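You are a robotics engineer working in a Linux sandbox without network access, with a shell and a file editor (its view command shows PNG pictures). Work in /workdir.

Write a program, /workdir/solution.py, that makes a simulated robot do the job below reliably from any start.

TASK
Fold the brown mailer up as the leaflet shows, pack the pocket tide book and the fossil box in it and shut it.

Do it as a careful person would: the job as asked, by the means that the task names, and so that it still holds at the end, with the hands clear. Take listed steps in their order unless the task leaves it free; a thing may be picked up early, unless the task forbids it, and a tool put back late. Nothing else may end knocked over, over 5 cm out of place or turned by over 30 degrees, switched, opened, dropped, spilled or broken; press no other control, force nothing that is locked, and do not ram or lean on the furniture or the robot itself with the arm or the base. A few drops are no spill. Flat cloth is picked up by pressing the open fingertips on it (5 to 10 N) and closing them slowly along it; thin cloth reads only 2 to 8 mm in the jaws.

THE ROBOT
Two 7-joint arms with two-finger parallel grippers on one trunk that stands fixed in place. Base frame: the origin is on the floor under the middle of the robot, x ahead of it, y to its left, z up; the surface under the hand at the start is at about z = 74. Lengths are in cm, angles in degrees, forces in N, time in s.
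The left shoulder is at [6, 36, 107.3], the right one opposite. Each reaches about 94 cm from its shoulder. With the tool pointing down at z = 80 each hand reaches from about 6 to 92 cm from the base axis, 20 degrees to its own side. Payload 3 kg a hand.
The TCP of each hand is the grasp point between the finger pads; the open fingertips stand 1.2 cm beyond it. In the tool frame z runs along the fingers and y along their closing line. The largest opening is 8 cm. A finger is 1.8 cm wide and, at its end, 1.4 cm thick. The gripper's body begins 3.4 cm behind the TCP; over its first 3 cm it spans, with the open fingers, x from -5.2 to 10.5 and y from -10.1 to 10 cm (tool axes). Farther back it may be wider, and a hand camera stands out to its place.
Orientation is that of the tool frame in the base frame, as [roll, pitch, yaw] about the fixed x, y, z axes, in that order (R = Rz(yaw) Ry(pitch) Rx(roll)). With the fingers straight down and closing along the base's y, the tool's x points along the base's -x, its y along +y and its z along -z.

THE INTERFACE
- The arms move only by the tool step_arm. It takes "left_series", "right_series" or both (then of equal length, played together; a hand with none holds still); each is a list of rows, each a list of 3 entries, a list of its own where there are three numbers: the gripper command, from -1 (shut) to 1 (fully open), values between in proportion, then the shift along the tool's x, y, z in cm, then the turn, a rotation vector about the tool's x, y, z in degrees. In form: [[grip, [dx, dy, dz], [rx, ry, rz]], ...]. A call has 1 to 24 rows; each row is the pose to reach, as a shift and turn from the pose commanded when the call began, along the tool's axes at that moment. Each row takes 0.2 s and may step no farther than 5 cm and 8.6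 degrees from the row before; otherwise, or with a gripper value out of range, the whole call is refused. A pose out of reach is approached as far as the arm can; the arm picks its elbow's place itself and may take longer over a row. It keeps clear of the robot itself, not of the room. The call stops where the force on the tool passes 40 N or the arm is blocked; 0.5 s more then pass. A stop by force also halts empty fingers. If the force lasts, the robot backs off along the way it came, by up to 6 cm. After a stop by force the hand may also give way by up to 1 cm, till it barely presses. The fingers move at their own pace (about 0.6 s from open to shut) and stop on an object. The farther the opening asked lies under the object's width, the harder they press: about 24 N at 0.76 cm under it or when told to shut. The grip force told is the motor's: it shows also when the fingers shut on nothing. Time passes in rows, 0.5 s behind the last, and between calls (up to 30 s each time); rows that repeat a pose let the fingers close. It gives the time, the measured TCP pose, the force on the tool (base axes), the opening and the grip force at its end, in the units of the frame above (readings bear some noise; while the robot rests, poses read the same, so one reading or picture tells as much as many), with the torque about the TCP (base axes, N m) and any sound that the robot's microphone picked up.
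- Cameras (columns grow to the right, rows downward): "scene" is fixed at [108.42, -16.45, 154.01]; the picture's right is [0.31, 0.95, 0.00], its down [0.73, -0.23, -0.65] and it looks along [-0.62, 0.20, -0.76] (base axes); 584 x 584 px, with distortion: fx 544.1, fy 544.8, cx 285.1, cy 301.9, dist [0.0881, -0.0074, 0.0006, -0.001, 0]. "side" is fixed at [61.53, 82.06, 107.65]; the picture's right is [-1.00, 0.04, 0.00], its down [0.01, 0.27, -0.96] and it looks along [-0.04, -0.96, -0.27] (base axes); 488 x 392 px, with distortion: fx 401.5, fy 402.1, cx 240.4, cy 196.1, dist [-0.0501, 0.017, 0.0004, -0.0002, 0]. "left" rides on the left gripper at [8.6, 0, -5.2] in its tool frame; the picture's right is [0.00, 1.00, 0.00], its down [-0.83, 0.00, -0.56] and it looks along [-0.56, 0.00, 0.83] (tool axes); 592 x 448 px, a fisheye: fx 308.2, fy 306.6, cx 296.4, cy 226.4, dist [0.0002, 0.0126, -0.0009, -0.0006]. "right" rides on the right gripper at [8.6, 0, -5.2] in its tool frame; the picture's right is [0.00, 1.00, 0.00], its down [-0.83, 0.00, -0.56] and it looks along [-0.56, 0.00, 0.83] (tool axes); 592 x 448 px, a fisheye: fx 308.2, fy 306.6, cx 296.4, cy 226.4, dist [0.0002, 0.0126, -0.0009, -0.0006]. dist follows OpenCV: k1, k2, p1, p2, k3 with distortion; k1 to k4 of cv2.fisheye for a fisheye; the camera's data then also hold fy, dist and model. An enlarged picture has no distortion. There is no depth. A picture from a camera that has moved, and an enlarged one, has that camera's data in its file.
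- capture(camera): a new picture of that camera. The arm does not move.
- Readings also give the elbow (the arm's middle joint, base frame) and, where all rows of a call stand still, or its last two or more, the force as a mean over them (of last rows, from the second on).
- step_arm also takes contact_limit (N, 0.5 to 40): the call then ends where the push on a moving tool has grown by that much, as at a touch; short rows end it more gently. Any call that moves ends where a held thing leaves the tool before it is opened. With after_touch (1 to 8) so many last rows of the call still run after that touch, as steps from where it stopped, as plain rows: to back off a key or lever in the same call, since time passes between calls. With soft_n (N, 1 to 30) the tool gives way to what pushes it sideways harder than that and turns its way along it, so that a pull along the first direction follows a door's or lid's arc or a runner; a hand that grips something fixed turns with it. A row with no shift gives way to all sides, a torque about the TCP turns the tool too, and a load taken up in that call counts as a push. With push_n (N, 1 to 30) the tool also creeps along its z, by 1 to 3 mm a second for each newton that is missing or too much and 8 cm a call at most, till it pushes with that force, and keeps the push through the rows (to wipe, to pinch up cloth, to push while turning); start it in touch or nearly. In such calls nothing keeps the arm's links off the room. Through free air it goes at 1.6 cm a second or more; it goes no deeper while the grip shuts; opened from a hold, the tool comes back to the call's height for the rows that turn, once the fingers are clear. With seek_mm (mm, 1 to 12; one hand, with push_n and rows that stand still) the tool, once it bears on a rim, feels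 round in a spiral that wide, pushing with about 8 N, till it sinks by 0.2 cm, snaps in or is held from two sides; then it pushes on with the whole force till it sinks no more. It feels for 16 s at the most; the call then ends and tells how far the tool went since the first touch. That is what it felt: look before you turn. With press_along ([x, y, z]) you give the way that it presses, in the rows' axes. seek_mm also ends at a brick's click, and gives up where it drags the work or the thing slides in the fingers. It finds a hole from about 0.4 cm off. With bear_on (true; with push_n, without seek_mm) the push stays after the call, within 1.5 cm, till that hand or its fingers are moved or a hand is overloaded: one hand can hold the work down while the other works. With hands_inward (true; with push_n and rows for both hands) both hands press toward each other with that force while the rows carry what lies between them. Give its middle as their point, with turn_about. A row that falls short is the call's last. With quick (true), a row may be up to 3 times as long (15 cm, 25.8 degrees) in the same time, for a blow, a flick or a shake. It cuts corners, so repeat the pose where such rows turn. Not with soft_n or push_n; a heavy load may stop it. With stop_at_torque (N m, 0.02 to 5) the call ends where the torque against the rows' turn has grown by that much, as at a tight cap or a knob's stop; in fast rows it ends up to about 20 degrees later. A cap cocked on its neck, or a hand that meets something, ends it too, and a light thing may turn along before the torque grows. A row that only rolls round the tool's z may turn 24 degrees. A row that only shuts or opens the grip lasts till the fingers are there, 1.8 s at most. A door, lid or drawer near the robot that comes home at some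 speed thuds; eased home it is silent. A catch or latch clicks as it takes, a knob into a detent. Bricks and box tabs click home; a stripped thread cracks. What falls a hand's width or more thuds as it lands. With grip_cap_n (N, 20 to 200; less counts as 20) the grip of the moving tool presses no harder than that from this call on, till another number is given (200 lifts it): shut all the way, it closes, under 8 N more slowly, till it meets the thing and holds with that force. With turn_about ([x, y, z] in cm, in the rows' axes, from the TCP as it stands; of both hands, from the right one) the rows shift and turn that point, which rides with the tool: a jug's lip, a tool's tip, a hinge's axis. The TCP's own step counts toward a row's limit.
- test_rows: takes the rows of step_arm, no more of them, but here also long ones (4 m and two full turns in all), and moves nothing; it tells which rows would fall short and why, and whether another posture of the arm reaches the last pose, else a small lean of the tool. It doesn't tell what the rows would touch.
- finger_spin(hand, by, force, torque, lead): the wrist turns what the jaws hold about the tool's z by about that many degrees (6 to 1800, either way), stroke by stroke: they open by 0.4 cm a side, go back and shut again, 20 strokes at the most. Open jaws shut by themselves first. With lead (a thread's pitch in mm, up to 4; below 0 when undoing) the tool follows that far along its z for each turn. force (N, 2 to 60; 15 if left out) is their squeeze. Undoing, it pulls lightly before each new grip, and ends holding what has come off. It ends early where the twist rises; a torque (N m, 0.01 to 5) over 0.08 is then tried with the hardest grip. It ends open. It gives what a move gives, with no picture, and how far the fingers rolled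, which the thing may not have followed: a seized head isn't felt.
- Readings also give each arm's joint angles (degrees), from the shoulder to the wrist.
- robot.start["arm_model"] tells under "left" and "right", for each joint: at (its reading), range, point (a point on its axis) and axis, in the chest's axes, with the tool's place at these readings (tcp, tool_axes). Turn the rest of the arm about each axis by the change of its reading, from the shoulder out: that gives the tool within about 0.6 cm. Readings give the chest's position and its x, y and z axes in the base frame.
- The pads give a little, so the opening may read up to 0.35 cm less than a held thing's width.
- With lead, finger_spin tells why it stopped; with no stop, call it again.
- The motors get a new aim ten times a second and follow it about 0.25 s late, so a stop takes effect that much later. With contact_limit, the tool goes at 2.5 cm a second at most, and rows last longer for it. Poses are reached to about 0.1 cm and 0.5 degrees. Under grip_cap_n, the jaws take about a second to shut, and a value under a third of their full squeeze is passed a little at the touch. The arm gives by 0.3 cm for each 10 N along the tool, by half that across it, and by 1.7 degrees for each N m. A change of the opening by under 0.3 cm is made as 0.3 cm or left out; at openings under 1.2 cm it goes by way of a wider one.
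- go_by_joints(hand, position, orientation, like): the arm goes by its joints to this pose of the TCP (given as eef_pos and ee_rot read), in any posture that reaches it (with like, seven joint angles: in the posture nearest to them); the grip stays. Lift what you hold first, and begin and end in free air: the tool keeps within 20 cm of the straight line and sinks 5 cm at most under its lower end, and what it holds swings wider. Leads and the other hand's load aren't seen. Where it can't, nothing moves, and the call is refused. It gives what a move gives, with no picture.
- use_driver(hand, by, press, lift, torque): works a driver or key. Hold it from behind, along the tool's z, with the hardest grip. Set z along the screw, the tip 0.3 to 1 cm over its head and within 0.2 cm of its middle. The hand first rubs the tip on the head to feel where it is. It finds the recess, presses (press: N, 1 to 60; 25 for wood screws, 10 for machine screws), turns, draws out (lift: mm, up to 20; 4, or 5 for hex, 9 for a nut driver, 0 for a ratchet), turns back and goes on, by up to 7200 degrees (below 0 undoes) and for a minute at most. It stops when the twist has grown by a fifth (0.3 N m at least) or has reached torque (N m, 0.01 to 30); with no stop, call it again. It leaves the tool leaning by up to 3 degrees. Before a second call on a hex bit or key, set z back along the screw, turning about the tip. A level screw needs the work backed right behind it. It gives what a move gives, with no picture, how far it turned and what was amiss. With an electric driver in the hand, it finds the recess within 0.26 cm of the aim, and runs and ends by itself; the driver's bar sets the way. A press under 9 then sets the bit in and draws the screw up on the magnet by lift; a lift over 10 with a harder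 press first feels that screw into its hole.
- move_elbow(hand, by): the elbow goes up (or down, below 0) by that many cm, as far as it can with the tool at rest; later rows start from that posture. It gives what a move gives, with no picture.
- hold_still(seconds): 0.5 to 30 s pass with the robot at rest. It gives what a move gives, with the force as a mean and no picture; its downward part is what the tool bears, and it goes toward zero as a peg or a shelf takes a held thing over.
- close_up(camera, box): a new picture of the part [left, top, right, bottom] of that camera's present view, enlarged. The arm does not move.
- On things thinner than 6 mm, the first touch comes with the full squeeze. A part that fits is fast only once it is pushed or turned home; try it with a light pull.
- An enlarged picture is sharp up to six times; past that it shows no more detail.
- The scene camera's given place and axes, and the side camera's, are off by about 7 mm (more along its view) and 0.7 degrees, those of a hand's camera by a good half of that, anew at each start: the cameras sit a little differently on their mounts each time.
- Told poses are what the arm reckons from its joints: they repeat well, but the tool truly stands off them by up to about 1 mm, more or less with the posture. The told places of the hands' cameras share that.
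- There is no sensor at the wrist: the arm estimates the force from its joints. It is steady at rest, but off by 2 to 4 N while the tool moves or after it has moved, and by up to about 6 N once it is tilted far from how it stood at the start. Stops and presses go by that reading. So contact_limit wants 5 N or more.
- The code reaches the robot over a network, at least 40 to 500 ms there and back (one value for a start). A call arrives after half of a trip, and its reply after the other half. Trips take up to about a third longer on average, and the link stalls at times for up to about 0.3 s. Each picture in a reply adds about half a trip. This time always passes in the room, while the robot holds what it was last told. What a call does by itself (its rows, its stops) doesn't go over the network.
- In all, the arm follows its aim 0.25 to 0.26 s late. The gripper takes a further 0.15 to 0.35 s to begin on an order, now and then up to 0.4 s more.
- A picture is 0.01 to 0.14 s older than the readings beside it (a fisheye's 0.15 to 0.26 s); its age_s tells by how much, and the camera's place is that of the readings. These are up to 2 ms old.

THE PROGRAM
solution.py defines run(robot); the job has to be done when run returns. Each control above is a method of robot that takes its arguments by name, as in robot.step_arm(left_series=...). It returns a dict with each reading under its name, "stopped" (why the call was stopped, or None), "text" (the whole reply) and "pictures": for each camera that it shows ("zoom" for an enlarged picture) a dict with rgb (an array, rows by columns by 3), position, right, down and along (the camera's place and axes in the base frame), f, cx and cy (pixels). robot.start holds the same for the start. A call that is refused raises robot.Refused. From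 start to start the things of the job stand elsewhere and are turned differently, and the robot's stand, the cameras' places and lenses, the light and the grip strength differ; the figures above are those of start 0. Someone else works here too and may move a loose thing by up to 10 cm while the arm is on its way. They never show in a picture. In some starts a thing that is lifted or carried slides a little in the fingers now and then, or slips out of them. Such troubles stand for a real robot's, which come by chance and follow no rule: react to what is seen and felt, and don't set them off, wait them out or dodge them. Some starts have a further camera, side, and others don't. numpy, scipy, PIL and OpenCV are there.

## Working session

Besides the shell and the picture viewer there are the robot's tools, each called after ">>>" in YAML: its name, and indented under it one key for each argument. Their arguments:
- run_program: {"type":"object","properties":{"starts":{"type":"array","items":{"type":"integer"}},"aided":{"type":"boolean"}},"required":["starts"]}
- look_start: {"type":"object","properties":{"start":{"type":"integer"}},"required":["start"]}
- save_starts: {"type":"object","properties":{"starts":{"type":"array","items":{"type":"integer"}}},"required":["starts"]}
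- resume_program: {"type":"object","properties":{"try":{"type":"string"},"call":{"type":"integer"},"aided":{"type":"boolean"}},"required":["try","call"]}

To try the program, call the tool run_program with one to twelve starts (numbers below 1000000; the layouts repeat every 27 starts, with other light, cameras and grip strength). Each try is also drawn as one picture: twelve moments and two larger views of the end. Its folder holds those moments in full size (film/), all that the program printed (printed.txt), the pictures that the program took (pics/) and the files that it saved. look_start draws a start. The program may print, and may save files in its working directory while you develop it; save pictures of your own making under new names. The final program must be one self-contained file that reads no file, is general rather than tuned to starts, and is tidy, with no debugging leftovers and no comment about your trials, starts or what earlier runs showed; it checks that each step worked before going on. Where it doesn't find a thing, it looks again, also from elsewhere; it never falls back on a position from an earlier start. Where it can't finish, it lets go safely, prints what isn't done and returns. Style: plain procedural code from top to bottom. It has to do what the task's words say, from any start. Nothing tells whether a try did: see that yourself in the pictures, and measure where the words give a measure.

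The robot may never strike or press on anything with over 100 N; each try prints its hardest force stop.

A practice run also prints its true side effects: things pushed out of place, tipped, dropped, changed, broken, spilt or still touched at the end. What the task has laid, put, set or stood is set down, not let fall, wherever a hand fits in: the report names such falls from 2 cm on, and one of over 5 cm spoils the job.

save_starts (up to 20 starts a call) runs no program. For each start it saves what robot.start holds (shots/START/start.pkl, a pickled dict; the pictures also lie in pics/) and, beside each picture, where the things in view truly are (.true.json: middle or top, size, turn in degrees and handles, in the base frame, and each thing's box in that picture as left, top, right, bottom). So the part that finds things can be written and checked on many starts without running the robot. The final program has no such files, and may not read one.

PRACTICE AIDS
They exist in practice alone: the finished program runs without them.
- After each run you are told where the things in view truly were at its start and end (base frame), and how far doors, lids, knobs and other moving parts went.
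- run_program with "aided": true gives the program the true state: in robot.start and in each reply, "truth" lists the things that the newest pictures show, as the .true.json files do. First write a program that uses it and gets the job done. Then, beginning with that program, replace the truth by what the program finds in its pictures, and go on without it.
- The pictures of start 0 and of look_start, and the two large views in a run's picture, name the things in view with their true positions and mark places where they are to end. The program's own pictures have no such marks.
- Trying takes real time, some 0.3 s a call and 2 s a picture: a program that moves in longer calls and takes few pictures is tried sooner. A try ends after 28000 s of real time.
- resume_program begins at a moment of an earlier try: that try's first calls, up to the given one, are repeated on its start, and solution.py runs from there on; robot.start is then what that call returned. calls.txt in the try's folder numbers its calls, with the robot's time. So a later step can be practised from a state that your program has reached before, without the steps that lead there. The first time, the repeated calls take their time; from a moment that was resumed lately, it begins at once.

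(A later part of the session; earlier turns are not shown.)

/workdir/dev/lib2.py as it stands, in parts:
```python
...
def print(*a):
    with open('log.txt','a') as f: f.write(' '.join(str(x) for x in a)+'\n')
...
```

```bash
cd /workdir && cat rep/sim.py && cat rep/go.py && ls runs | tail -8 && cat mont.py
```

```text
"""Rough local stand-in: floating hands + hinged blank, same call interface."""
import numpy as np, mujoco, copy
from scipy.spatial.transform import Rotation as Rot, Slerp
from PIL import Image
import arms
T=0.13
def mesh(name,pts): return f'<mesh name="{name}" vertex="{" ".join(f"{x/100:.5f}" for p in pts for x in p)}"/>'
def slab(poly): return [(x,y,z) for x,y in poly for z in (-T,T)]
def rect(a,b,c,d): return [(a,c),(b,c),(b,d),(a,d)]
PAN={} # name: parent, hinge point, axis, polys
PAN['floor']=(None,(0,0),None,[rect(-7.75,7.75,-5.55,5.55)]+[rect(s*7.75,s*8.67,a,b) for s in(-1,1) for a,b in((-5.55,-4.05),(-1.75,1.75),(4.05,5.55))]+[rect(s*8.35,s*8.67,-5.55,5.55) for s in (-1,1)])
PAN['front wall']=('floor',(0,-5.65),(-1,0,0),[rect(-8.4,-1.05,-11.35,-5.65),rect(1.05,8.4,-11.35,-5.65),rect(-1.05,1.05,-10.3,-5.65)])
PAN['back wall']=('floor',(0,5.65),(1,0,0),[rect(-8.4,8.4,5.65,11.5)])
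PAN['lid']=('back wall',(0,11.5),(1,0,0),[rect(-7.6,7.6,11.5,22.35)])
PAN['tuck flap']=('lid',(0,22.35),(1,0,0),[[(s*x,y) for s in(-1,1) for x,y in((7.1,22.35),(7.1,25.35),(6.82,26.4),(6.05,27.17),(5,27.45))]])
for n,s in(('left',-1),('right',1)):
    ax=(0,-s,0)
    PAN[n+' outer wall']=('floor',(s*8.8,0),ax,[rect(s*8.8,s*14.65,-5.72,5.72)])
    PAN[n+' wall top']=(n+' outer wall',(s*14.65,0),ax,[rect(s*14.65,s*15.35,-5.3,5.3)])
    PAN[n+' inner wall']=(n+' wall top',(s*15.35,0),ax,[[(s*15.35,-5.3),(s*21,-5),(s*21,5),(s*15.35,5.3)]])
    for m,t in(('front',-1),('back',1)):
        PAN[f'{n} {m} ear']=(m+' wall',(s*8.4,0),ax,[[(s*x,t*y) for x,y in((8.4,5.85),(13.5,5.85),(13.5,9.6),(11.1,11),(8.4,11))]])
    PAN[n+' lid wing']=('lid',(s*7.55,0),ax,[[(s*x,y) for x,y in[(7.55,11.7),(8.3,11.75),(9.2,12.2),(10.1,12.9),(10.9,13.7),(11.7,14.8),(12.58,16.2),(12.58,19.8),(7.6,21.55)]]])
LEN={'front wall':16.8,'back wall':16.8,'lid':15.2,'tuck flap':14.2,'outer wall':11.3,'wall top':10.6,'inner wall':10.6,'ear':5.15,'wing':9.85}
def length(n): return [v for k,v in LEN.items() if n.endswith(k)][0]
def build(x,y,yaw,mu_card=0.45,mu_side=0.6,lo=-5,items=()):
    A=[];  k=[0]
    def body(n):
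        par,c,ax,polys=PAN[n]; pc=PAN[par][1] if par else None
        if par: s=f'<body name="{n}" pos="{(c[0]-pc[0])/100} {(c[1]-pc[1])/100} 0"><joint name="{n}" axis="{ax[0]} {ax[1]} {ax[2]}" range="{lo} 180" damping="0.002" armature="2e-5" stiffness="1" frictionloss="{length(n)*0.0026}" solreffriction="0.002 1" solimpfriction="0.9999 0.9999 0.001"/>'
        else: s=f'<body name="floor" pos="{x/100} {y/100} {(74+T)/100}" euler="0 0 {yaw}"><freejoint name="floor"/>'
        for p in polys:
            k[0]+=1; A.append(mesh(f'm{k[0]}',slab([(a-c[0],b-c[1]) for a,b in p])))
            sh=0.85+0.15*((len(n)*7)%5)/4
            s+=f'<geom type="mesh" mesh="m{k[0]}" density="180" friction="{mu_card}" rgba="{.75*sh} {.55*sh} {.3*sh} 1"/>'
        return s+''.join(body(m) for m in PAN if PAN[m][0]==n)+'</body>'
    W=body('floor'); ACT=''; EQ=''
    for s,nm in((1,'p'),(-1,'n')):
        A.append(mesh('f'+nm,[(a*0.9,s*b,1.2) for a in(-1,1) for b in(0.02,1.4)]+[(a*1.05,s*b,z) for a in(-1,1) for b in(0.02,2.6) for z in(-2.1,-3.4)]))
    A.append(mesh('body',[(a*1.5,b*10.1,-3.4) for a in(-1,1) for b in(-1,1)]+[(a*3.1,b*10.2,z) for a in(-1,1) for b in(-1,1) for z in(-6,-10.3)]))
    for h in('left','right'):
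        C='contype="2" conaffinity="1"' if h=='left' else 'contype="4" conaffinity="3"'
        W+=f'<body name="t_{h}" mocap="true"><site name="t_{h}"/></body><body name="{h}" gravcomp="1"><joint name="{h}" type="free"/><site name="{h}"/><inertial pos="0 0 0" mass="1.5" diaginertia=".01 .01 .01"/>'
        col='.85 .85 .9 1' if h=='left' else '.9 .85 .85 1'
        W+=f'<geom name="{h}_body" type="mesh" mesh="body" {C} rgba="{col}" friction="0.4"/><geom name="{h}_block" type="box" pos="-.041 0 -.0655" size=".011 .018 .0195" {C} rgba="{col}" friction="0.4"/><geom name="{h}_cam" type="box" pos=".087 0 -.054" euler="0 -34 0" size=".0135 .0135 .0135" {C} rgba=".2 .2 .25 1" friction="0.4"/><geom name="{h}_arm_cam" type="box" pos=".058 0 -.075" euler="0 -35 0" size=".035 .008 .005" {C} rgba=".2 .2 .25 1" friction="0.4"/>'
        W+=f'<geom name="{h}_wrist" type="cylinder" pos="0 0 -.18" size=".05 .078" {C} rgba="{col}" friction="0.4"/>'
        for s,nm in((1,'p'),(-1,'n')):
            W+=f'<body name="{h}{nm}" gravcomp="1"><joint name="{h}{nm}" type="slide" axis="0 {s} 0" range="0 .04" armature="0.3" damping="60"/><inertial pos="0 0 0" mass=".05" diaginertia="1e-5 1e-5 1e-5"/><geom name="{h}_f{nm}" type="mesh" mesh="f{nm}" {C} friction="{mu_side}" rgba=".5 .6 .7 1"/><geom name="{h}_pad{nm}" type="box" pos="0 {s*.001} .003" size=".0088 .001 .009" {C} friction="1.0" rgba=".1 .1 .1 1"/><geom name="{h}_tip{nm}" type="box" pos="0 {s*.007} .0111" size=".008 .006 .001" {C} friction="0.7" rgba=".1 .1 .1 1"/></body>'
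            ACT+=f'<position name="{h}{nm}" joint="{h}{nm}" kp="6300" forcerange="-24 24"/>'
        W+='</body>'
        EQ+=f'<joint joint1="{h}p" joint2="{h}n" solref="0.003 1" solimp=".99 .999 .001"/>'
        for i in range(6):
            g=[0]*6; g[i]=1
            ACT+=f'<position site="{h}" refsite="t_{h}" gear="{" ".join(map(str,g))}" kp="{2800 if i<3 else 34}" kv="{120 if i<3 else 1.0}"/>'
    for nm,p,sz,yw in items:
        W+=f'<body name="{nm}" pos="{p[0]/100} {p[1]/100} {p[2]/100}" euler="0 0 {yw}"><freejoint/><geom type="box" size="{sz[0]/200} {sz[1]/200} {sz[2]/200}" mass="0.05" friction="0.5" rgba=".1 .5 .5 1"/></body>'
    return f'''<mujoco><option timestep="0.001" integrator="implicitfast" cone="elliptic" impratio="10"/>
    <default><geom solref="0.003 1" solimp="0.99 0.999 0.001"/><joint solreflimit="0.003 1"/></default><asset>{"".join(A)}</asset>
    <worldbody><geom name="desk" type="plane" pos="0 0 0.74" size="2 2 .1" friction="0.45" contype="1" conaffinity="7" rgba=".2 .4 .3 1"/>{W}</worldbody><equality>{EQ}</equality><actuator>{ACT}</actuator></mujoco>'''
DOWN=np.diag([-1.,1,-1])
class Refused(Exception): pass
class Robot:
    Refused=Refused
    def __init__(s,x=49.6,y=3.9,yaw=-98,ratio=0.52,My=1.55,**kw):
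        s.m=mujoco.MjModel.from_xml_string(build(x,y,yaw,**kw)); s.d=mujoco.MjData(s.m); m,d=s.m,s.d
        s.names=[n for n in PAN if n!='floor']; s.j=np.array([m.joint(n).id for n in s.names]); s.q=m.jnt_qposadr[s.j]
        s.My=np.array([length(n) for n in s.names])*My/100; s.ratio=ratio
        s.rest=np.zeros(len(s.j)); s.width=np.full(len(s.j),14.); s.latched=set()
        s.cmd={'left':(np.array([56.57,20.75,98.88]),DOWN),'right':(np.array([57.79,-16.18,103.24]),DOWN)}; s.g={'left':1.,'right':1.}; s.gap={'left':8.,'right':8.}
        for h in s.cmd: s.place(h,*s.cmd[h])
        s.arm={h:arms.Arm(h) for h in s.cmd}; s.bad={}; s.peak=0; s.crease(); mujoco.mj_forward(m,d); s.start=s.reply(None); s.start['truth']=s.truth(); s.frames=[]; s.film=0; s.tf=0
    def place(s,h,p,R):
        m,d=s.m,s.d; a=m.joint(h).qposadr[0]; d.qpos[a:a+3]=p/100; d.qpos[a+3:a+7]=np.roll(Rot.from_matrix(R).as_quat(),1); s.cmd[h]=(p,R); s.aim(h,p,Rot.from_matrix(R).as_quat())
        for n in'pn': d.qpos[m.joint(h+n).qposadr[0]]=s.gap[h]/200; d.ctrl[m.actuator(h+n).id]=s.gap[h]/200
    def aim(s,h,p,q):
        i=s.m.body('t_'+h).mocapid[0]; s.d.mocap_pos[i]=p/100; s.d.mocap_quat[i]=(q[3],q[0],q[1],q[2])
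    def crease(s):
        th=np.degrees(s.d.qpos[s.q]); e=th-s.rest; over=np.abs(e)-s.width; k=over>0
        s.rest[k]+=(np.sign(e)*over*s.ratio)[k]; s.width[k]+=(over*(1-s.ratio))[k]
        s.m.qpos_spring[s.q]=np.radians(s.rest); s.m.jnt_stiffness[s.j]=s.My/np.radians(s.width)
        for n in('left','right'):
            i=[s.names.index(n+x) for x in(' outer wall',' wall top',' inner wall')]
            if n not in s.latched and abs(th[i[0]]-90)<5 and th[i].sum()>267: s.latched.add(n); s.sound=n+' click'
            if n in s.latched: s.m.qpos_spring[s.q[i]]=np.pi/2; s.m.jnt_stiffness[s.j[i]]=5
    def preset(s,**a):
        for n,v in a.items():
            i=s.names.index(n.replace('_',' ')); s.d.qpos[s.q[i]]=np.radians(v); P=(v+6)/0.6-14; s.rest[i]=s.ratio*P; s.width[i]=14+P*(1-s.ratio)
        s.crease(); mujoco.mj_forward(s.m,s.d)
    def pose(s,h):
        b=s.d.body(h); return b.xpos*100,b.xmat.reshape(3,3).copy()
    def force(s,h): return 28*(s.pose(h)[0]-s.d.body('t_'+h).xpos*100)
    def tick(s,n=10):
        for h in s.cmd:
            want=(s.g[h]+1)*4 if s.g[h]>-0.999 else -0.8
            s.gap[h]+=np.clip(want-s.gap[h],-0.013*n,0.013*n)
            for k in'pn': s.d.ctrl[s.m.actuator(h+k).id]=s.gap[h]/200
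        mujoco.mj_step(s.m,s.d,n); s.crease()
        if s.film and s.d.time>=s.tf: s.tf=s.d.time+s.film; s.frames.append(s.d.qpos.copy())
    def watch(s):
        f=np.zeros(6)
        for i in range(s.d.ncon):
            c=s.d.contact[i]; a,b=[s.m.geom(g).name or s.m.body(s.m.geom_bodyid[g]).name for g in c.geom]
            if any(x.endswith(('_body','_block','_cam','_wrist')) for x in(a,b)) or (a.startswith('left_') and b.startswith('right_')):
                mujoco.mj_contactForce(s.m,s.d,i,f); s.bad[a+'~'+b]=max(s.bad.get(a+'~'+b,0),f[0])
    def near(s):
        m,d=s.m,s.d; nm=lambda g: m.geom(g).name or m.body(m.geom_bodyid[g]).name
        if not hasattr(s,'pairs'):
            H=[g for g in range(m.ngeom) if nm(g).endswith(('_body','_block','_cam','_wrist'))]; C=[g for g in range(m.ngeom) if m.geom_contype[g]==1]
            s.pairs=np.array([(a,b) for a in H for b in C]+[(a,b) for a in H for b in H if nm(a)[0]=='l' and nm(b)[0]=='r'])
        P=s.pairs; k=(np.linalg.norm(d.geom_xpos[P[:,0]]-d.geom_xpos[P[:,1]],axis=1)<m.geom_rbound[P].sum(1)+0.01)|(P[:,1]==0)
        for a,b in P[k]:
            x=mujoco.mj_geomDistance(m,d,a,b,0.02,None)*100; key='near '+nm(a)+'~'+nm(b)
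            if 0<x<0.6: s.bad[key]=min(s.bad.get(key,9),x)
    def step_arm(s,left_series=None,right_series=None,contact_limit=None,**kw):
        ser={h:v for h,v in(('left',left_series),('right',right_series)) if v}; n=len(next(iter(ser.values()))); assert n<=24
        tr={}; s.sound=None
        for h,v in ser.items():
            p,R=s.cmd[h]; P=np.array([p]+[p+R@np.array(r[1]) for r in v]); Q=Rot.from_matrix([R]+[R@Rot.from_rotvec(r[2],degrees=True).as_matrix() for r in v])
            if np.linalg.norm(np.diff(P,axis=0),axis=1).max()>5.001 or np.degrees((Q[:-1].inv()*Q[1:]).magnitude()).max()>8.61: raise Refused('row too long')
            t=np.clip(np.arange(1,n*20+51)/20,0,n); ts=np.convolve(np.r_[np.zeros(24),t],np.ones(25)/25,'valid').clip(0,n)
            tr[h]=(np.stack([np.interp(ts,np.arange(n+1),P[:,k]) for k in range(3)],1),Slerp(np.arange(n+1),Q)(ts).as_quat(),[r[0] for r in v])
        clear=99; err={}
        for i in range(n):
            for h,(P,Q,g) in tr.items():
                k=i*20+31 if i<n-1 else -1; e=s.arm[h].ik(P[k],Rot.from_quat(Q[k]).as_matrix(),pull=0.03)
                if e[0]>0.2 or e[1]>1: s.bad['reach '+h]=max(e[0],e[1])
            clear=min(clear,arms.gapbetween(s.arm['left'],s.arm['right']))
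        if clear<2: s.bad['arms']=clear
        stop=None; f0={h:s.force(h) for h in ser}
        for i in range(n*20+50):
            if not stop:
                for h,(P,Q,g) in tr.items():
                    s.aim(h,P[i],Q[i]); last=i
                    if i>=25: s.g[h]=g[min(n-1,(i-25)//20)]
            s.tick()
            if i%15==0: s.near()
            if i%5==0:
                s.watch(); F=max(np.linalg.norm(s.force(h)) for h in s.cmd); s.peak=max(s.peak,F)
                if F>60: stop='force'
                if contact_limit and max(np.linalg.norm(s.force(h)-f0[h]) for h in ser)>contact_limit+4: stop='contact'
                if stop and i>last+40: break
        for h,(P,Q,g) in tr.items(): s.cmd[h]=(P[last],Rot.from_quat(Q[last]).as_matrix())
        return s.reply(stop)
    def hold_still(s,seconds):
        for i in range(int(min(seconds,1)*100)): s.tick()
        return s.reply(None)
    def reply(s,stop):
        r={'stopped':stop,'clock':round(s.d.time,2),'pictures':{}}; t=[stop] if stop else []
        if s.bad: t.append('HIT '+', '.join(f'{k} {v:.1f}' for k,v in s.bad.items())); s.bad={}
        if getattr(s,'sound',None): t.append(s.sound)
        r['text']='\n'.join(t) or 'clock'
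        for h in s.cmd:
            p,R=s.pose(h); r[h+'_eef_pos']=p.round(2).tolist(); r[h+'_ee_rot']=Rot.from_matrix(R).as_euler('xyz',degrees=True).tolist(); r[h+'_wrist_force']=s.force(h).tolist()
            r[h+'_finger_gap']=round(sum(s.d.joint(h+k).qpos[0] for k in'pn')*100,2)
        return r
    def truth(s):
        b=s.d.body('floor'); R=b.xmat.reshape(3,3)
        return [dict(name='brown mailer',centre=(b.xpos*100).round(2).tolist(),yaw=round(np.degrees(np.arctan2(R[1,0],R[0,0])),1),tilt=round(np.degrees(np.arccos(min(1,R[2,2])))))]+[dict(name='brown mailer '+n,now=round(np.degrees(s.d.qpos[q]),1)) for n,q in zip(s.names,s.q)]
    def render(s,az=215,el=30,size=400,half=22,centre=(0,2,6),dist=90):
        m,d=s.m,s.d; b=d.body('floor'); R=b.xmat.reshape(3,3); M=Rot.from_euler('z',np.arctan2(R[1,0],R[0,0])).as_matrix(); c=b.xpos+M@np.array(centre)/100
        e=M@np.array([np.cos(np.radians(az))*np.cos(np.radians(el)),np.sin(np.radians(az))*np.cos(np.radians(el)),np.sin(np.radians(el))])
        o=c+e*dist/100; rt=np.cross(-e,[0,0,1]); rt/=np.linalg.norm(rt); dn=np.cross(-e,rt); a=np.linspace(-1,1,size)*half/dist
        from scipy.spatial import ConvexHull
        if not hasattr(s,'hulls'):
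            s.hulls={}
            for g in range(1,m.ngeom):
                z=m.geom_size[g]
                if m.geom_type[g]==7: k=m.geom_dataid[g]; v=m.mesh_vert[m.mesh_vertadr[k]:][:m.mesh_vertnum[k]].astype(float)
                elif m.geom_type[g]==6: v=np.array([[i,j,k] for i in(-1,1) for j in(-1,1) for k in(-1,1)])*z
                else: v=np.array([[z[0]*np.cos(t),z[0]*np.sin(t),k*z[1]] for t in np.arange(12)*np.pi/6 for k in(-1,1)])
                H=ConvexHull(v); s.hulls[g]=(v,H.simplices,H.equations[:,:3])
        f=dist/half*size/2; L=M@np.array([.35,-.5,.79]); Z=np.zeros((size,size)); im=np.zeros((size,size,3))+[.2,.36,.28]; bid=np.zeros((size,size),int)
        for g,(v,tri,N) in s.hulls.items():
            Rg=d.geom_xmat[g].reshape(3,3); P=v@Rg.T+d.geom_xpos[g]-o; w=1/(P@-e); X=P@rt*w*f+size/2; Y=P@dn*w*f+size/2; N=N@Rg.T
            if w.min()<0: continue
            for t,n in zip(tri,N):
                if n@P[t[0]]>=0: continue
                x,y=X[t],Y[t]; x0,x1,y0,y1=max(0,int(x.min())),min(size,int(x.max())+2),max(0,int(y.min())),min(size,int(y.max())+2)
                det=(y[1]-y[2])*(x[0]-x[2])+(x[2]-x[1])*(y[0]-y[2])
                if x0>=x1 or y0>=y1 or abs(det)<1e-6: continue
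                xx=np.arange(x0,x1)[None]-x[2]; yy=np.arange(y0,y1)[:,None]-y[2]
                l0=((y[1]-y[2])*xx+(x[2]-x[1])*yy)/det; l1=((y[2]-y[0])*xx+(x[0]-x[2])*yy)/det; l2=1-l0-l1
                zz=l0*w[t[0]]+l1*w[t[1]]+l2*w[t[2]]; k=(l0>=0)&(l1>=0)&(l2>=0)&(zz>Z[y0:y1,x0:x1])
                Z[y0:y1,x0:x1][k]=zz[k]; im[y0:y1,x0:x1][k]=m.geom_rgba[g,:3]*np.clip(.62+.38*n@L,.25,1); bid[y0:y1,x0:x1][k]=m.geom_bodyid[g]
        im[(bid!=np.roll(bid,1,0))|(bid!=np.roll(bid,1,1))]*=0.4
        return (im*255).astype(np.uint8)
    def capture(s,camera): 
        r=s.reply(None); r['truth']=s.truth(); r['pictures']={camera:{'rgb':s.render(**getattr(s,'view',{})) if getattr(s,'draw',1) else np.zeros((8,8,3),np.uint8)}}; return r
"""python3 rep/go.py [key=value ...] : runs solution.py on the stand-in; pictures go to runs-like dir tmp/rep"""
import sys,os,glob,time,importlib.util,traceback; sys.path.insert(0,'/workdir/rep')
from sim import *
from PIL import ImageDraw
kw={k:eval(v) for k,v in (a.split('=',1) for a in sys.argv[1:])}
view=kw.pop('view',{}); pre=kw.pop('pre',{}); fn=kw.pop('fn','run'); draw=kw.pop('draw',1); sel=kw.pop('sel',None); sz=kw.pop('sz',320)
os.makedirs('/workdir/tmp/rep',exist_ok=True); os.chdir('/workdir/tmp/rep')
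for f in glob.glob('*'): os.remove(f)
r=Robot(**kw); r.view=dict(size=sz,**view); r.draw=draw; r.preset(**pre); r.start['truth']=r.truth()
sp=importlib.util.spec_from_file_location('sol','/workdir/solution.py'); m=importlib.util.module_from_spec(sp); sp.loader.exec_module(m)
t=time.time()
try: getattr(m,fn)(r)
except Exception: traceback.print_exc()
print(open('log.txt').read()); print(f'sim {r.d.time:.0f}s real {time.time()-t:.0f}s peak {r.peak:.0f}N')
fs=sorted(glob.glob('p[0-9]*.png'))
if sel: fs=[fs[i] for i in sel if i<len(fs)]
if fs and draw:
    c=min(len(fs),1600//sz); W=Image.new('RGB',(c*sz,-(-len(fs)//c)*sz))
    for i,f in enumerate(fs):
        im=Image.open(f); ImageDraw.Draw(im).text((3,3),f[:-4],fill=(255,255,0)); W.paste(im,(i%c*sz,i//c*sz))
    W.save('/workdir/tmp/m.png')
035_start0
036_start0
037_start0
038_start0
039_start0
040_start0
041_start0
042_start0
import sys,glob,os
from PIL import Image, ImageDraw
d=sorted(glob.glob('/workdir/runs/*'),key=lambda p:int(os.path.basename(p).split('_')[0]))
a=sys.argv[1:]
run=d[-1]
if a and a[0].startswith('r='):
    k=a.pop(0)[2:]; run=[p for p in d if os.path.basename(p).startswith(k)][-1]
sz=400
if a and a[0].startswith('s='): sz=int(a.pop(0)[2:])
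fs=sorted(glob.glob(run+'/p[0-9]*.png'))
if a: fs=[f for f in fs if int(os.path.basename(f)[1:].split('_')[0]) in [int(x) for x in a]]
n=len(fs); c=min(n,max(1,1600//sz)); 
if n==4 and c==3: c=2
r=(n+c-1)//c
W=Image.new('RGB',(c*sz,r*sz))
for i,f in enumerate(fs):
    im=Image.open(f); k=sz/max(im.size); im=im.resize((int(im.width*k),int(im.height*k)),Image.LANCZOS)
    ImageDraw.Draw(im).text((3,3),os.path.basename(f)[:-4],fill=(255,255,0)); W.paste(im,((i%c)*sz,(i//c)*sz))
W.save('/workdir/tmp/m.png')
```

View /workdir/start0/pics/000_scene.png

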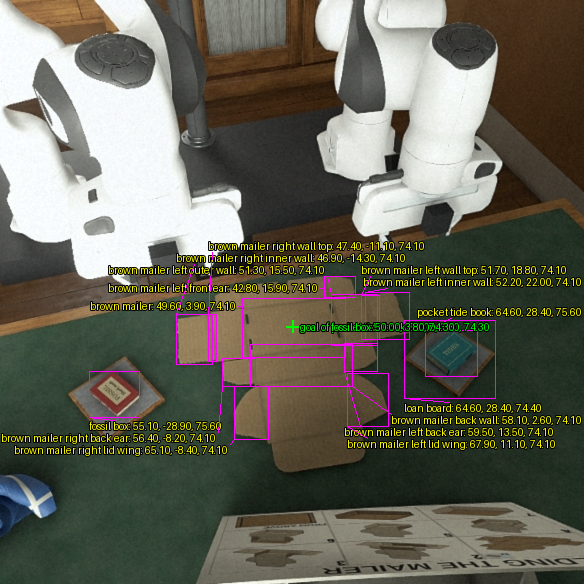

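```bash
cd /workdir && for r in 038 040 042; do echo == $r; cut -c1-220 runs/${r}_start0/log.txt | tail -22; done; ls runs/042_start0 runs/042_start0/pics | head -60
```

```text
== 038
edge [-19.5   -0.4    3.96]
up t=370 | l lag[ 0.06  0.02 -0.01] F[-2. -0. -2.] g0.32 | r lag[ 0.14  0.08 -0.06] F[ 5. -2. 12.] g0.28
  [4 up] M[0.  0.  0.2] y-100.0 t0 b=78 f=90 LbE=90 LfE=92 Li=73 Lo=16 Ltop=8 RbE=92 RfE=92
up t=373 | l lag[0.08 0.   0.06] F[-2. -1. -0.] g0.32 | r lag[ 0.13  0.07 -0.07] F[ 3. -3. 12.] g0.28
  [5 up] M[0.  0.  0.1] y-100.0 t0 b=78 f=90 LbE=90 LfE=92 Li=74 Lo=53 Ltop=8 RbE=92 RfE=92
up t=376 | l lag[0.04 0.   0.03] F[-0. -1.  0.] g0.32 | r lag[ 0.13  0.06 -0.07] F[ 4. -2. 12.] g0.28
  [6 up] M[0.  0.  0.1] y-100.0 t0 b=78 f=90 LbE=90 LfE=92 Li=72 Lo=88 Ltop=8 RbE=92 RfE=92
[-6.67 -0.4   8.84] [-8.06 -0.4  10.24]
(10, 10.6) t=378 | l lag[0.07 0.03 0.06] F[1. 0. 0.] g6.4 | r lag[ 0.12  0.07 -0.07] F[ 4. -3. 13.] g0.28
  [7 over] M[0.  0.  0.1] y-100.0 t0 b=78 f=90 LbE=90 LfE=92 Li=82 Lo=90 Ltop=9 RbE=92 RfE=92
(-20, 10.4) t=381 | l lag[ 0.11 -0.02  0.06] F[ 1. -0.  2.] g6.02 | r lag[ 0.12  0.07 -0.07] F[ 4. -2. 12.] g0.28
  [8 over] M[0.  0.  0.1] y-100.0 t0 b=78 f=90 LbE=90 LfE=92 Li=105 Lo=90 Ltop=11 RbE=92 RfE=92
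(-25, 9.3) t=382 | l lag[ 0.08 -0.04  0.01] F[ 1. -0.  1.] g4.83 | r lag[ 0.12  0.07 -0.08] F[ 4. -2. 12.] g0.28
  [9 over] M[0.  0.  0.1] y-100.0 t0 b=78 f=90 LbE=90 LfE=92 Li=111 Lo=88 Ltop=10 RbE=92 RfE=92
(-55, 9.1) t=385 | l lag[0.14 0.01 0.11] F[ 2. -1.  2.] g3.33 | r lag[ 0.14  0.07 -0.08] F[ 5. -3. 12.] g0.28
  [10 over] M[-0.02  0.1   0.1 ] y-100.0 t0 b=78 f=90 LbE=90 LfE=92 Li=128 Lo=90 Ltop=16 RbE=92 RfE=92
(-75, 9.1) t=387 | l lag[0.19 0.02 0.24] F[ 3. -2.  4.] g2.42 | r lag[ 0.02  0.08 -0.09] F[ 2. -2. 10.] g0.28
  [11 over] M[-0.12  0.08  0.1 ] y-100.0 t0 b=78 f=90 LbE=90 LfE=92 Li=125 Lo=90 Ltop=33 RbE=92 RfE=92
shut t=390 | l lag[-0.08 -0.02  0.13] F[-0. -2.  2.] g1.33 | r lag[-0.09  0.06 -0.09] F[-0. -2. 11.] g0.28
  [12 shut] M[-0.21  0.06  0.1 ] y-100.0 t0 b=80 f=90 LbE=90 LfE=90 Li=124 Lo=90 Ltop=49 RbE=92 RfE=92
  [13 rolled] M[-0.21  0.06  0.2 ] y-100.0 t0 f=90 LbE=88 LfE=90 Li=72 Lo=52 Ltop=25 RbE=92 RfE=92
  [14 E] M[-0.21  0.06  0.1 ] y-100.0 t0 b=80 f=90 LfE=90 Li=72 Ltop=25 RbE=92 RfE=92 ?
== 040
  [0 r] M[0.  0.  0.2] y-100.0 t0 b=80 f=90 LbE=90 LfE=90 Li=124 Lo=90 Ltop=52 RbE=92 RfE=92 ?
loose t=394 | l lag[-0.06  0.03  0.02] F[ 3. -2. -0.] g1.57 | r lag[ 0.03 -0.   -0.01] F[ 1. -2. 10.] g0.28
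  [1 w] M[0.  0.  0.2] y-100.0 t0 b=81 f=90 LbE=90 LfE=90 Li=122 Lo=90 Ltop=51 RbE=92 RfE=92
down0 z=1.91 t=397 | l lag[0.09 0.06 0.05] F[ 1. -3.  5.] g1.5 | r lag[ 0.03 -0.   -0.01] F[ 1. -2. 10.] g0.28
  [2 d] M[0.  0.  0.1] y-100.0 t0 b=81 f=90 LbE=90 LfE=90 Li=121 Lo=90 Ltop=51 RbE=92 RfE=92
down1 z=1.90 t=399 | l lag[0.1  0.07 0.29] F[-0. -5.  9.] g1.5 | r lag[ 0.03 -0.   -0.02] F[ 1. -1.  9.] g0.28
  [3 d] M[0.  0.  0.1] y-100.0 t0 b=81 f=90 LbE=90 LfE=90 Li=120 Lo=90 Ltop=52 RbE=92 RfE=92
down2 z=1.86 t=401 | l lag[0.14 0.07 0.5 ] F[-1. -6. 14.] g1.5 | r lag[ 0.03 -0.   -0.02] F[ 0. -1.  9.] g0.28
  [4 d] M[0.  0.  0.1] y-100.0 t0 b=81 f=90 LbE=90 LfE=90 Li=115 Lo=90 Ltop=57 RbE=92 RfE=92
down3 z=1.82 t=403 | l lag[0.17 0.03 0.71] F[-2. -8. 19.] g1.54 | r lag[ 0.03 -0.01 -0.02] F[ 0. -1.  9.] g0.28
  [5 d] M[0.  0.  0.1] y-100.0 t0 b=82 f=90 LbE=90 LfE=90 Li=108 Lo=90 Ltop=63 RbE=92 RfE=92
down4 z=1.75 t=405 | l lag[0.15 0.06 0.89] F[ -2. -10.  24.] g1.61 | r lag[ 0.03 -0.01 -0.02] F[ 0. -1.  9.] g0.28
  [6 d] M[0.  0.  0.1] y-100.0 t0 b=82 f=90 LbE=90 LfE=90 Li=102 Lo=90 Ltop=69 RbE=92 RfE=92
shut t=408 | l lag[0.05 0.07 0.87] F[-4. -9. 23.] g1.36 | r lag[ 0.03 -0.01 -0.02] F[ 0. -1.  9.] g0.28
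  [7 c] M[0.  0.  0.1] y-100.0 t0 b=82 f=90 LbE=90 LfE=90 Li=103 Lo=90 Ltop=71 RbE=92 RfE=92
  [8 rolled] M[0.  0.  0.2] y-100.0 t0 f=90 LbE=88 LfE=90 Li=73 Lo=52 Ltop=39 RbE=92 RfE=92
== 042
  [0 r] M[0.  0.  0.2] y-100.0 t0 b=80 f=90 LbE=90 LfE=90 Li=124 Lo=90 Ltop=52 RbE=92 RfE=92 ?
tight t=396 | l lag[-0.1   0.07  0.01] F[-5. -0.  1.] g0.91 | r lag[ 0.05 -0.   -0.01] F[ 1. -2. 10.] g0.28
  [1 w] M[0.  0.  0.2] y-100.0 t0 b=81 f=90 LbE=90 LfE=90 Li=121 Lo=90 Ltop=58 RbE=92 RfE=92
loose t=400 | l lag[-0.09  0.03  0.01] F[-0. -1. -1.] g1.01 | r lag[ 0.08 -0.01 -0.05] F[ 1. -2. 10.] g0.28
  [2 w] M[0.  0.  0.2] y-100.0 t0 b=81 f=90 LbE=90 LfE=90 Li=120 Lo=90 Ltop=57 RbE=92 RfE=92
down0 z=2.04 t=402 | l lag[-0.04  0.03  0.15] F[-5. -2.  4.] g1.05 | r lag[ 0.08 -0.01 -0.06] F[ 1. -1.  9.] g0.28
  [3 d] M[0.  0.  0.1] y-100.0 t0 b=81 f=90 LbE=90 LfE=90 Li=120 Lo=90 Ltop=58 RbE=92 RfE=92
down1 z=1.87 t=404 | l lag[-0.02  0.09  0.2 ] F[-6. -2.  6.] g1.05 | r lag[ 0.09 -0.   -0.06] F[ 2. -2. 10.] g0.28
  [4 d] M[0.  0.  0.1] y-100.0 t0 b=81 f=90 LbE=90 LfE=90 Li=120 Lo=90 Ltop=58 RbE=92 RfE=92
down2 z=1.87 t=406 | l lag[-0.02  0.1   0.42] F[-6. -4. 10.] g1.05 | r lag[ 0.09 -0.01 -0.07] F[ 1. -2. 10.] g0.28
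  [5 d] M[0.  0.  0.1] y-100.0 t0 b=82 f=90 LbE=90 LfE=90 Li=120 Lo=90 Ltop=58 RbE=92 RfE=92
down3 z=1.86 t=408 | l lag[-0.01  0.11  0.63] F[-6. -4. 14.] g1.08 | r lag[ 0.09 -0.01 -0.07] F[ 2. -2.  9.] g0.28
  [6 d] M[0.1  0.02 0.1 ] y-100.0 t0 b=82 f=90 LbE=90 LfE=90 Li=119 Lo=90 Ltop=59 RbE=92 RfE=92
down4 z=1.83 t=410 | l lag[-0.    0.12  0.82] F[-4. -6. 20.] g1.08 | r lag[ 0.09 -0.01 -0.08] F[ 1. -1.  9.] g0.28
  [7 d] M[0.1  0.02 0.1 ] y-100.0 t0 b=82 f=90 LbE=90 LfE=90 Li=116 Lo=90 Ltop=62 RbE=92 RfE=92
down5 z=1.81 t=412 | l lag[0.02 0.13 1.02] F[-4. -8. 24.] g1.12 | r lag[ 0.1  -0.01 -0.08] F[ 1. -1.  8.] g0.28
  [8 d] M[0.1  0.02 0.1 ] y-100.0 t0 b=82 f=90 LbE=90 LfE=90 Li=112 Lo=90 Ltop=65 RbE=92 RfE=92
shut t=415 | l lag[-0.06  0.14  0.95] F[-7. -7. 22.] g0.91 | r lag[ 0.11 -0.01 -0.09] F[ 1. -1.  8.] g0.28
  [9 c] M[0.1  0.02 0.1 ] y-100.0 t0 b=82 f=90 LbE=90 LfE=90 Li=111 Lo=90 Ltop=69 RbE=92 RfE=92
  [10 rolled] M[0.  0.  0.1] y-100.0 t0 f=90 LbE=88 LfE=90 Li=73 Lo=52 Ltop=39 RbE=92 RfE=92
runs/042_start0:
calls.txt
film
film.png
log.txt
p00_r.png
p01_w.png
p02_w.png
p03_d.png
p04_d.png
p05_d.png
p06_d.png
p07_d.png
p08_d.png
p09_c.png
p10_rolled.png
pics
printed.txt
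solution.py

runs/042_start0/pics:
239_scene.json
239_scene.png
240_scene.json
240_scene.png
241_scene.json
241_scene.png
243_scene.json
243_scene.png
246_scene.json
246_scene.png
248_scene.json
248_scene.png
250_scene.json
250_scene.png
252_scene.json
252_scene.png
254_scene.json
254_scene.png
256_scene.json
256_scene.png
258_scene.json
258_scene.png
260_left.json
260_left.png
262_left.json
262_left.png
```

```bash
cd /workdir && python3 -c "
import json
d=json.load(open('shots/0/pics/000_scene.true.json')) if __import__('os').path.exists('shots/0/pics/000_scene.true.json') else None
print(type(d))
for t in (d if isinstance(d,list) else d.get('things',d)):
    print(t)
" | cut -c1-400; ls shots/0 shots/0/pics; ls tmp
```

```text
<class 'dict'>
{'name': 'brown mailer', 'centre': [49.6, 3.9, 74.1], 'size': [17.6, 11.3, 0.3], 'yaw': -98.0, 'tilt': 0, 'foot_top_z': [74.0, 74.3], 'box': [242, 298, 345, 357]}
{'name': 'pocket tide book', 'centre': [64.6, 28.4, 75.6], 'size': [7.6, 5.2, 1.7], 'yaw': 113.0, 'tilt': 0, 'foot_top_z': [74.8, 76.5], 'box': [425, 330, 477, 376]}
{'name': 'brown mailer inside', 'top': [50.0, 3.8, 74.3], 'size': [13.2, 8.6], 'yaw': -98.0}
{'name': 'fossil box', 'centre': [55.1, -28.9, 75.6], 'size': [6.6, 4.8, 1.7], 'yaw': -147.0, 'tilt': 0, 'foot_top_z': [74.8, 76.5], 'box': [89, 371, 139, 417]}
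{'name': 'brown mailer left inner wall', 'centre': [52.2, 22.0, 74.1], 'handles': [[52.5, 24.1, 74.1]], 'moves': 'turns', 'axis': [0.99, -0.14, 0.0], 'pivot': [51.8, 19.1, 74.1], 'now': 0.0, 'shut_open': [90.0, 0.0], 'box': [365, 292, 409, 339]}
{'name': 'brown mailer left wall top', 'centre': [51.7, 18.8, 74.1], 'moves': 'turns', 'axis': [0.99, -0.14, 0.0], 'pivot': [51.7, 18.4, 74.1], 'now': 0.0, 'shut_open': [90.0, 0.0], 'box': [361, 295, 379, 339]}
{'name': 'brown mailer left outer wall', 'centre': [51.3, 15.5, 74.1], 'moves': 'turns', 'axis': [0.99, -0.14, 0.0], 'pivot': [50.8, 12.6, 74.1], 'now': -0.0, 'shut_open': [90.0, 0.0], 'box': [331, 294, 377, 345]}
{'name': 'brown mailer left back ear', 'centre': [59.5, 13.5, 74.1], 'handles': [[59.4, 15.5, 74.1]], 'moves': 'turns', 'axis': [0.99, -0.14, 0.0], 'pivot': [59.4, 11.0, 74.1], 'now': 0.0, 'shut_open': [90.0, 0.0], 'box': [344, 343, 377, 371]}
{'name': 'loan board', 'centre': [64.6, 28.4, 74.4], 'size': [11.0, 12.0, 0.8], 'yaw': 29.0, 'tilt': 0, 'foot_top_z': [74.0, 74.8], 'box': [404, 320, 495, 398]}
{'name': 'brown mailer left front ear', 'centre': [42.8, 15.9, 74.1], 'handles': [[43.4, 17.8, 74.1]], 'moves': 'turns', 'axis': [0.99, -0.14, 0.0], 'pivot': [42.2, 13.5, 74.1], 'now': -0.0, 'shut_open': [90.0, 0.0], 'box': [324, 276, 355, 297]}
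{'name': 'brown mailer left lid wing', 'centre': [67.9, 11.1, 74.1], 'handles': [[69.4, 13.0, 74.1]], 'moves': 'turns', 'axis': [0.99, -0.14, 0.0], 'pivot': [67.4, 9.0, 74.1], 'now': 0.0, 'shut_open': [90.0, 0.0], 'box': [347, 373, 388, 426]}
{'name': 'brown mailer right back ear', 'centre': [56.4, -8.2, 74.1], 'handles': [[55.7, -10.1, 74.1]], 'moves': 'turns', 'axis': [-0.99, 0.14, 0.0], 'pivot': [56.9, -5.8, 74.1], 'now': 0.0, 'shut_open': [90.0, 0.0], 'box': [222, 358, 255, 386]}
{'name': 'brown mailer back wall', 'centre': [58.1, 2.6, 74.1], 'moves': 'turns', 'axis': [-0.14, -0.99, 0.0], 'pivot': [55.2, 3.0, 74.1], 'now': -0.0, 'shut_open': [90.0, 0.0], 'box': [250, 344, 352, 386]}
{'name': 'brown mailer right lid wing', 'centre': [65.1, -8.4, 74.1], 'handles': [[65.9, -10.6, 74.1]], 'moves': 'turns', 'axis': [-0.99, 0.14, 0.0], 'pivot': [65.2, -6.2, 74.1], 'now': 0.0, 'shut_open': [90.0, 0.0], 'box': [234, 386, 268, 439]}
{'name': 'brown mailer right inner wall', 'centre': [46.9, -14.3, 74.1], 'handles': [[46.6, -16.4, 74.1]], 'moves': 'turns', 'axis': [-0.99, 0.14, 0.0], 'pivot': [47.3, -11.4, 74.1], 'now': 0.0, 'shut_open': [90.0, 0.0], 'box': [176, 314, 212, 364]}
{'name': 'brown mailer right wall top', 'centre': [47.4, -11.1, 74.1], 'moves': 'turns', 'axis': [-0.99, 0.14, 0.0], 'pivot': [47.4, -10.7, 74.1], 'now': 0.0, 'shut_open': [90.0, 0.0], 'box': [208, 314, 216, 361]}
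shots/0:
pics
start.pkl

shots/0/pics:
000_left.json
000_left.png
000_left.true.json
000_right.json
000_right.png
000_right.true.json
000_scene.json
000_scene.png
000_scene.true.json
000_side.json
000_side.png
000_side.true.json
fit.py
fit2.py
m.png
mos.npy
mos.py
reach.py
rep
tab.py
```

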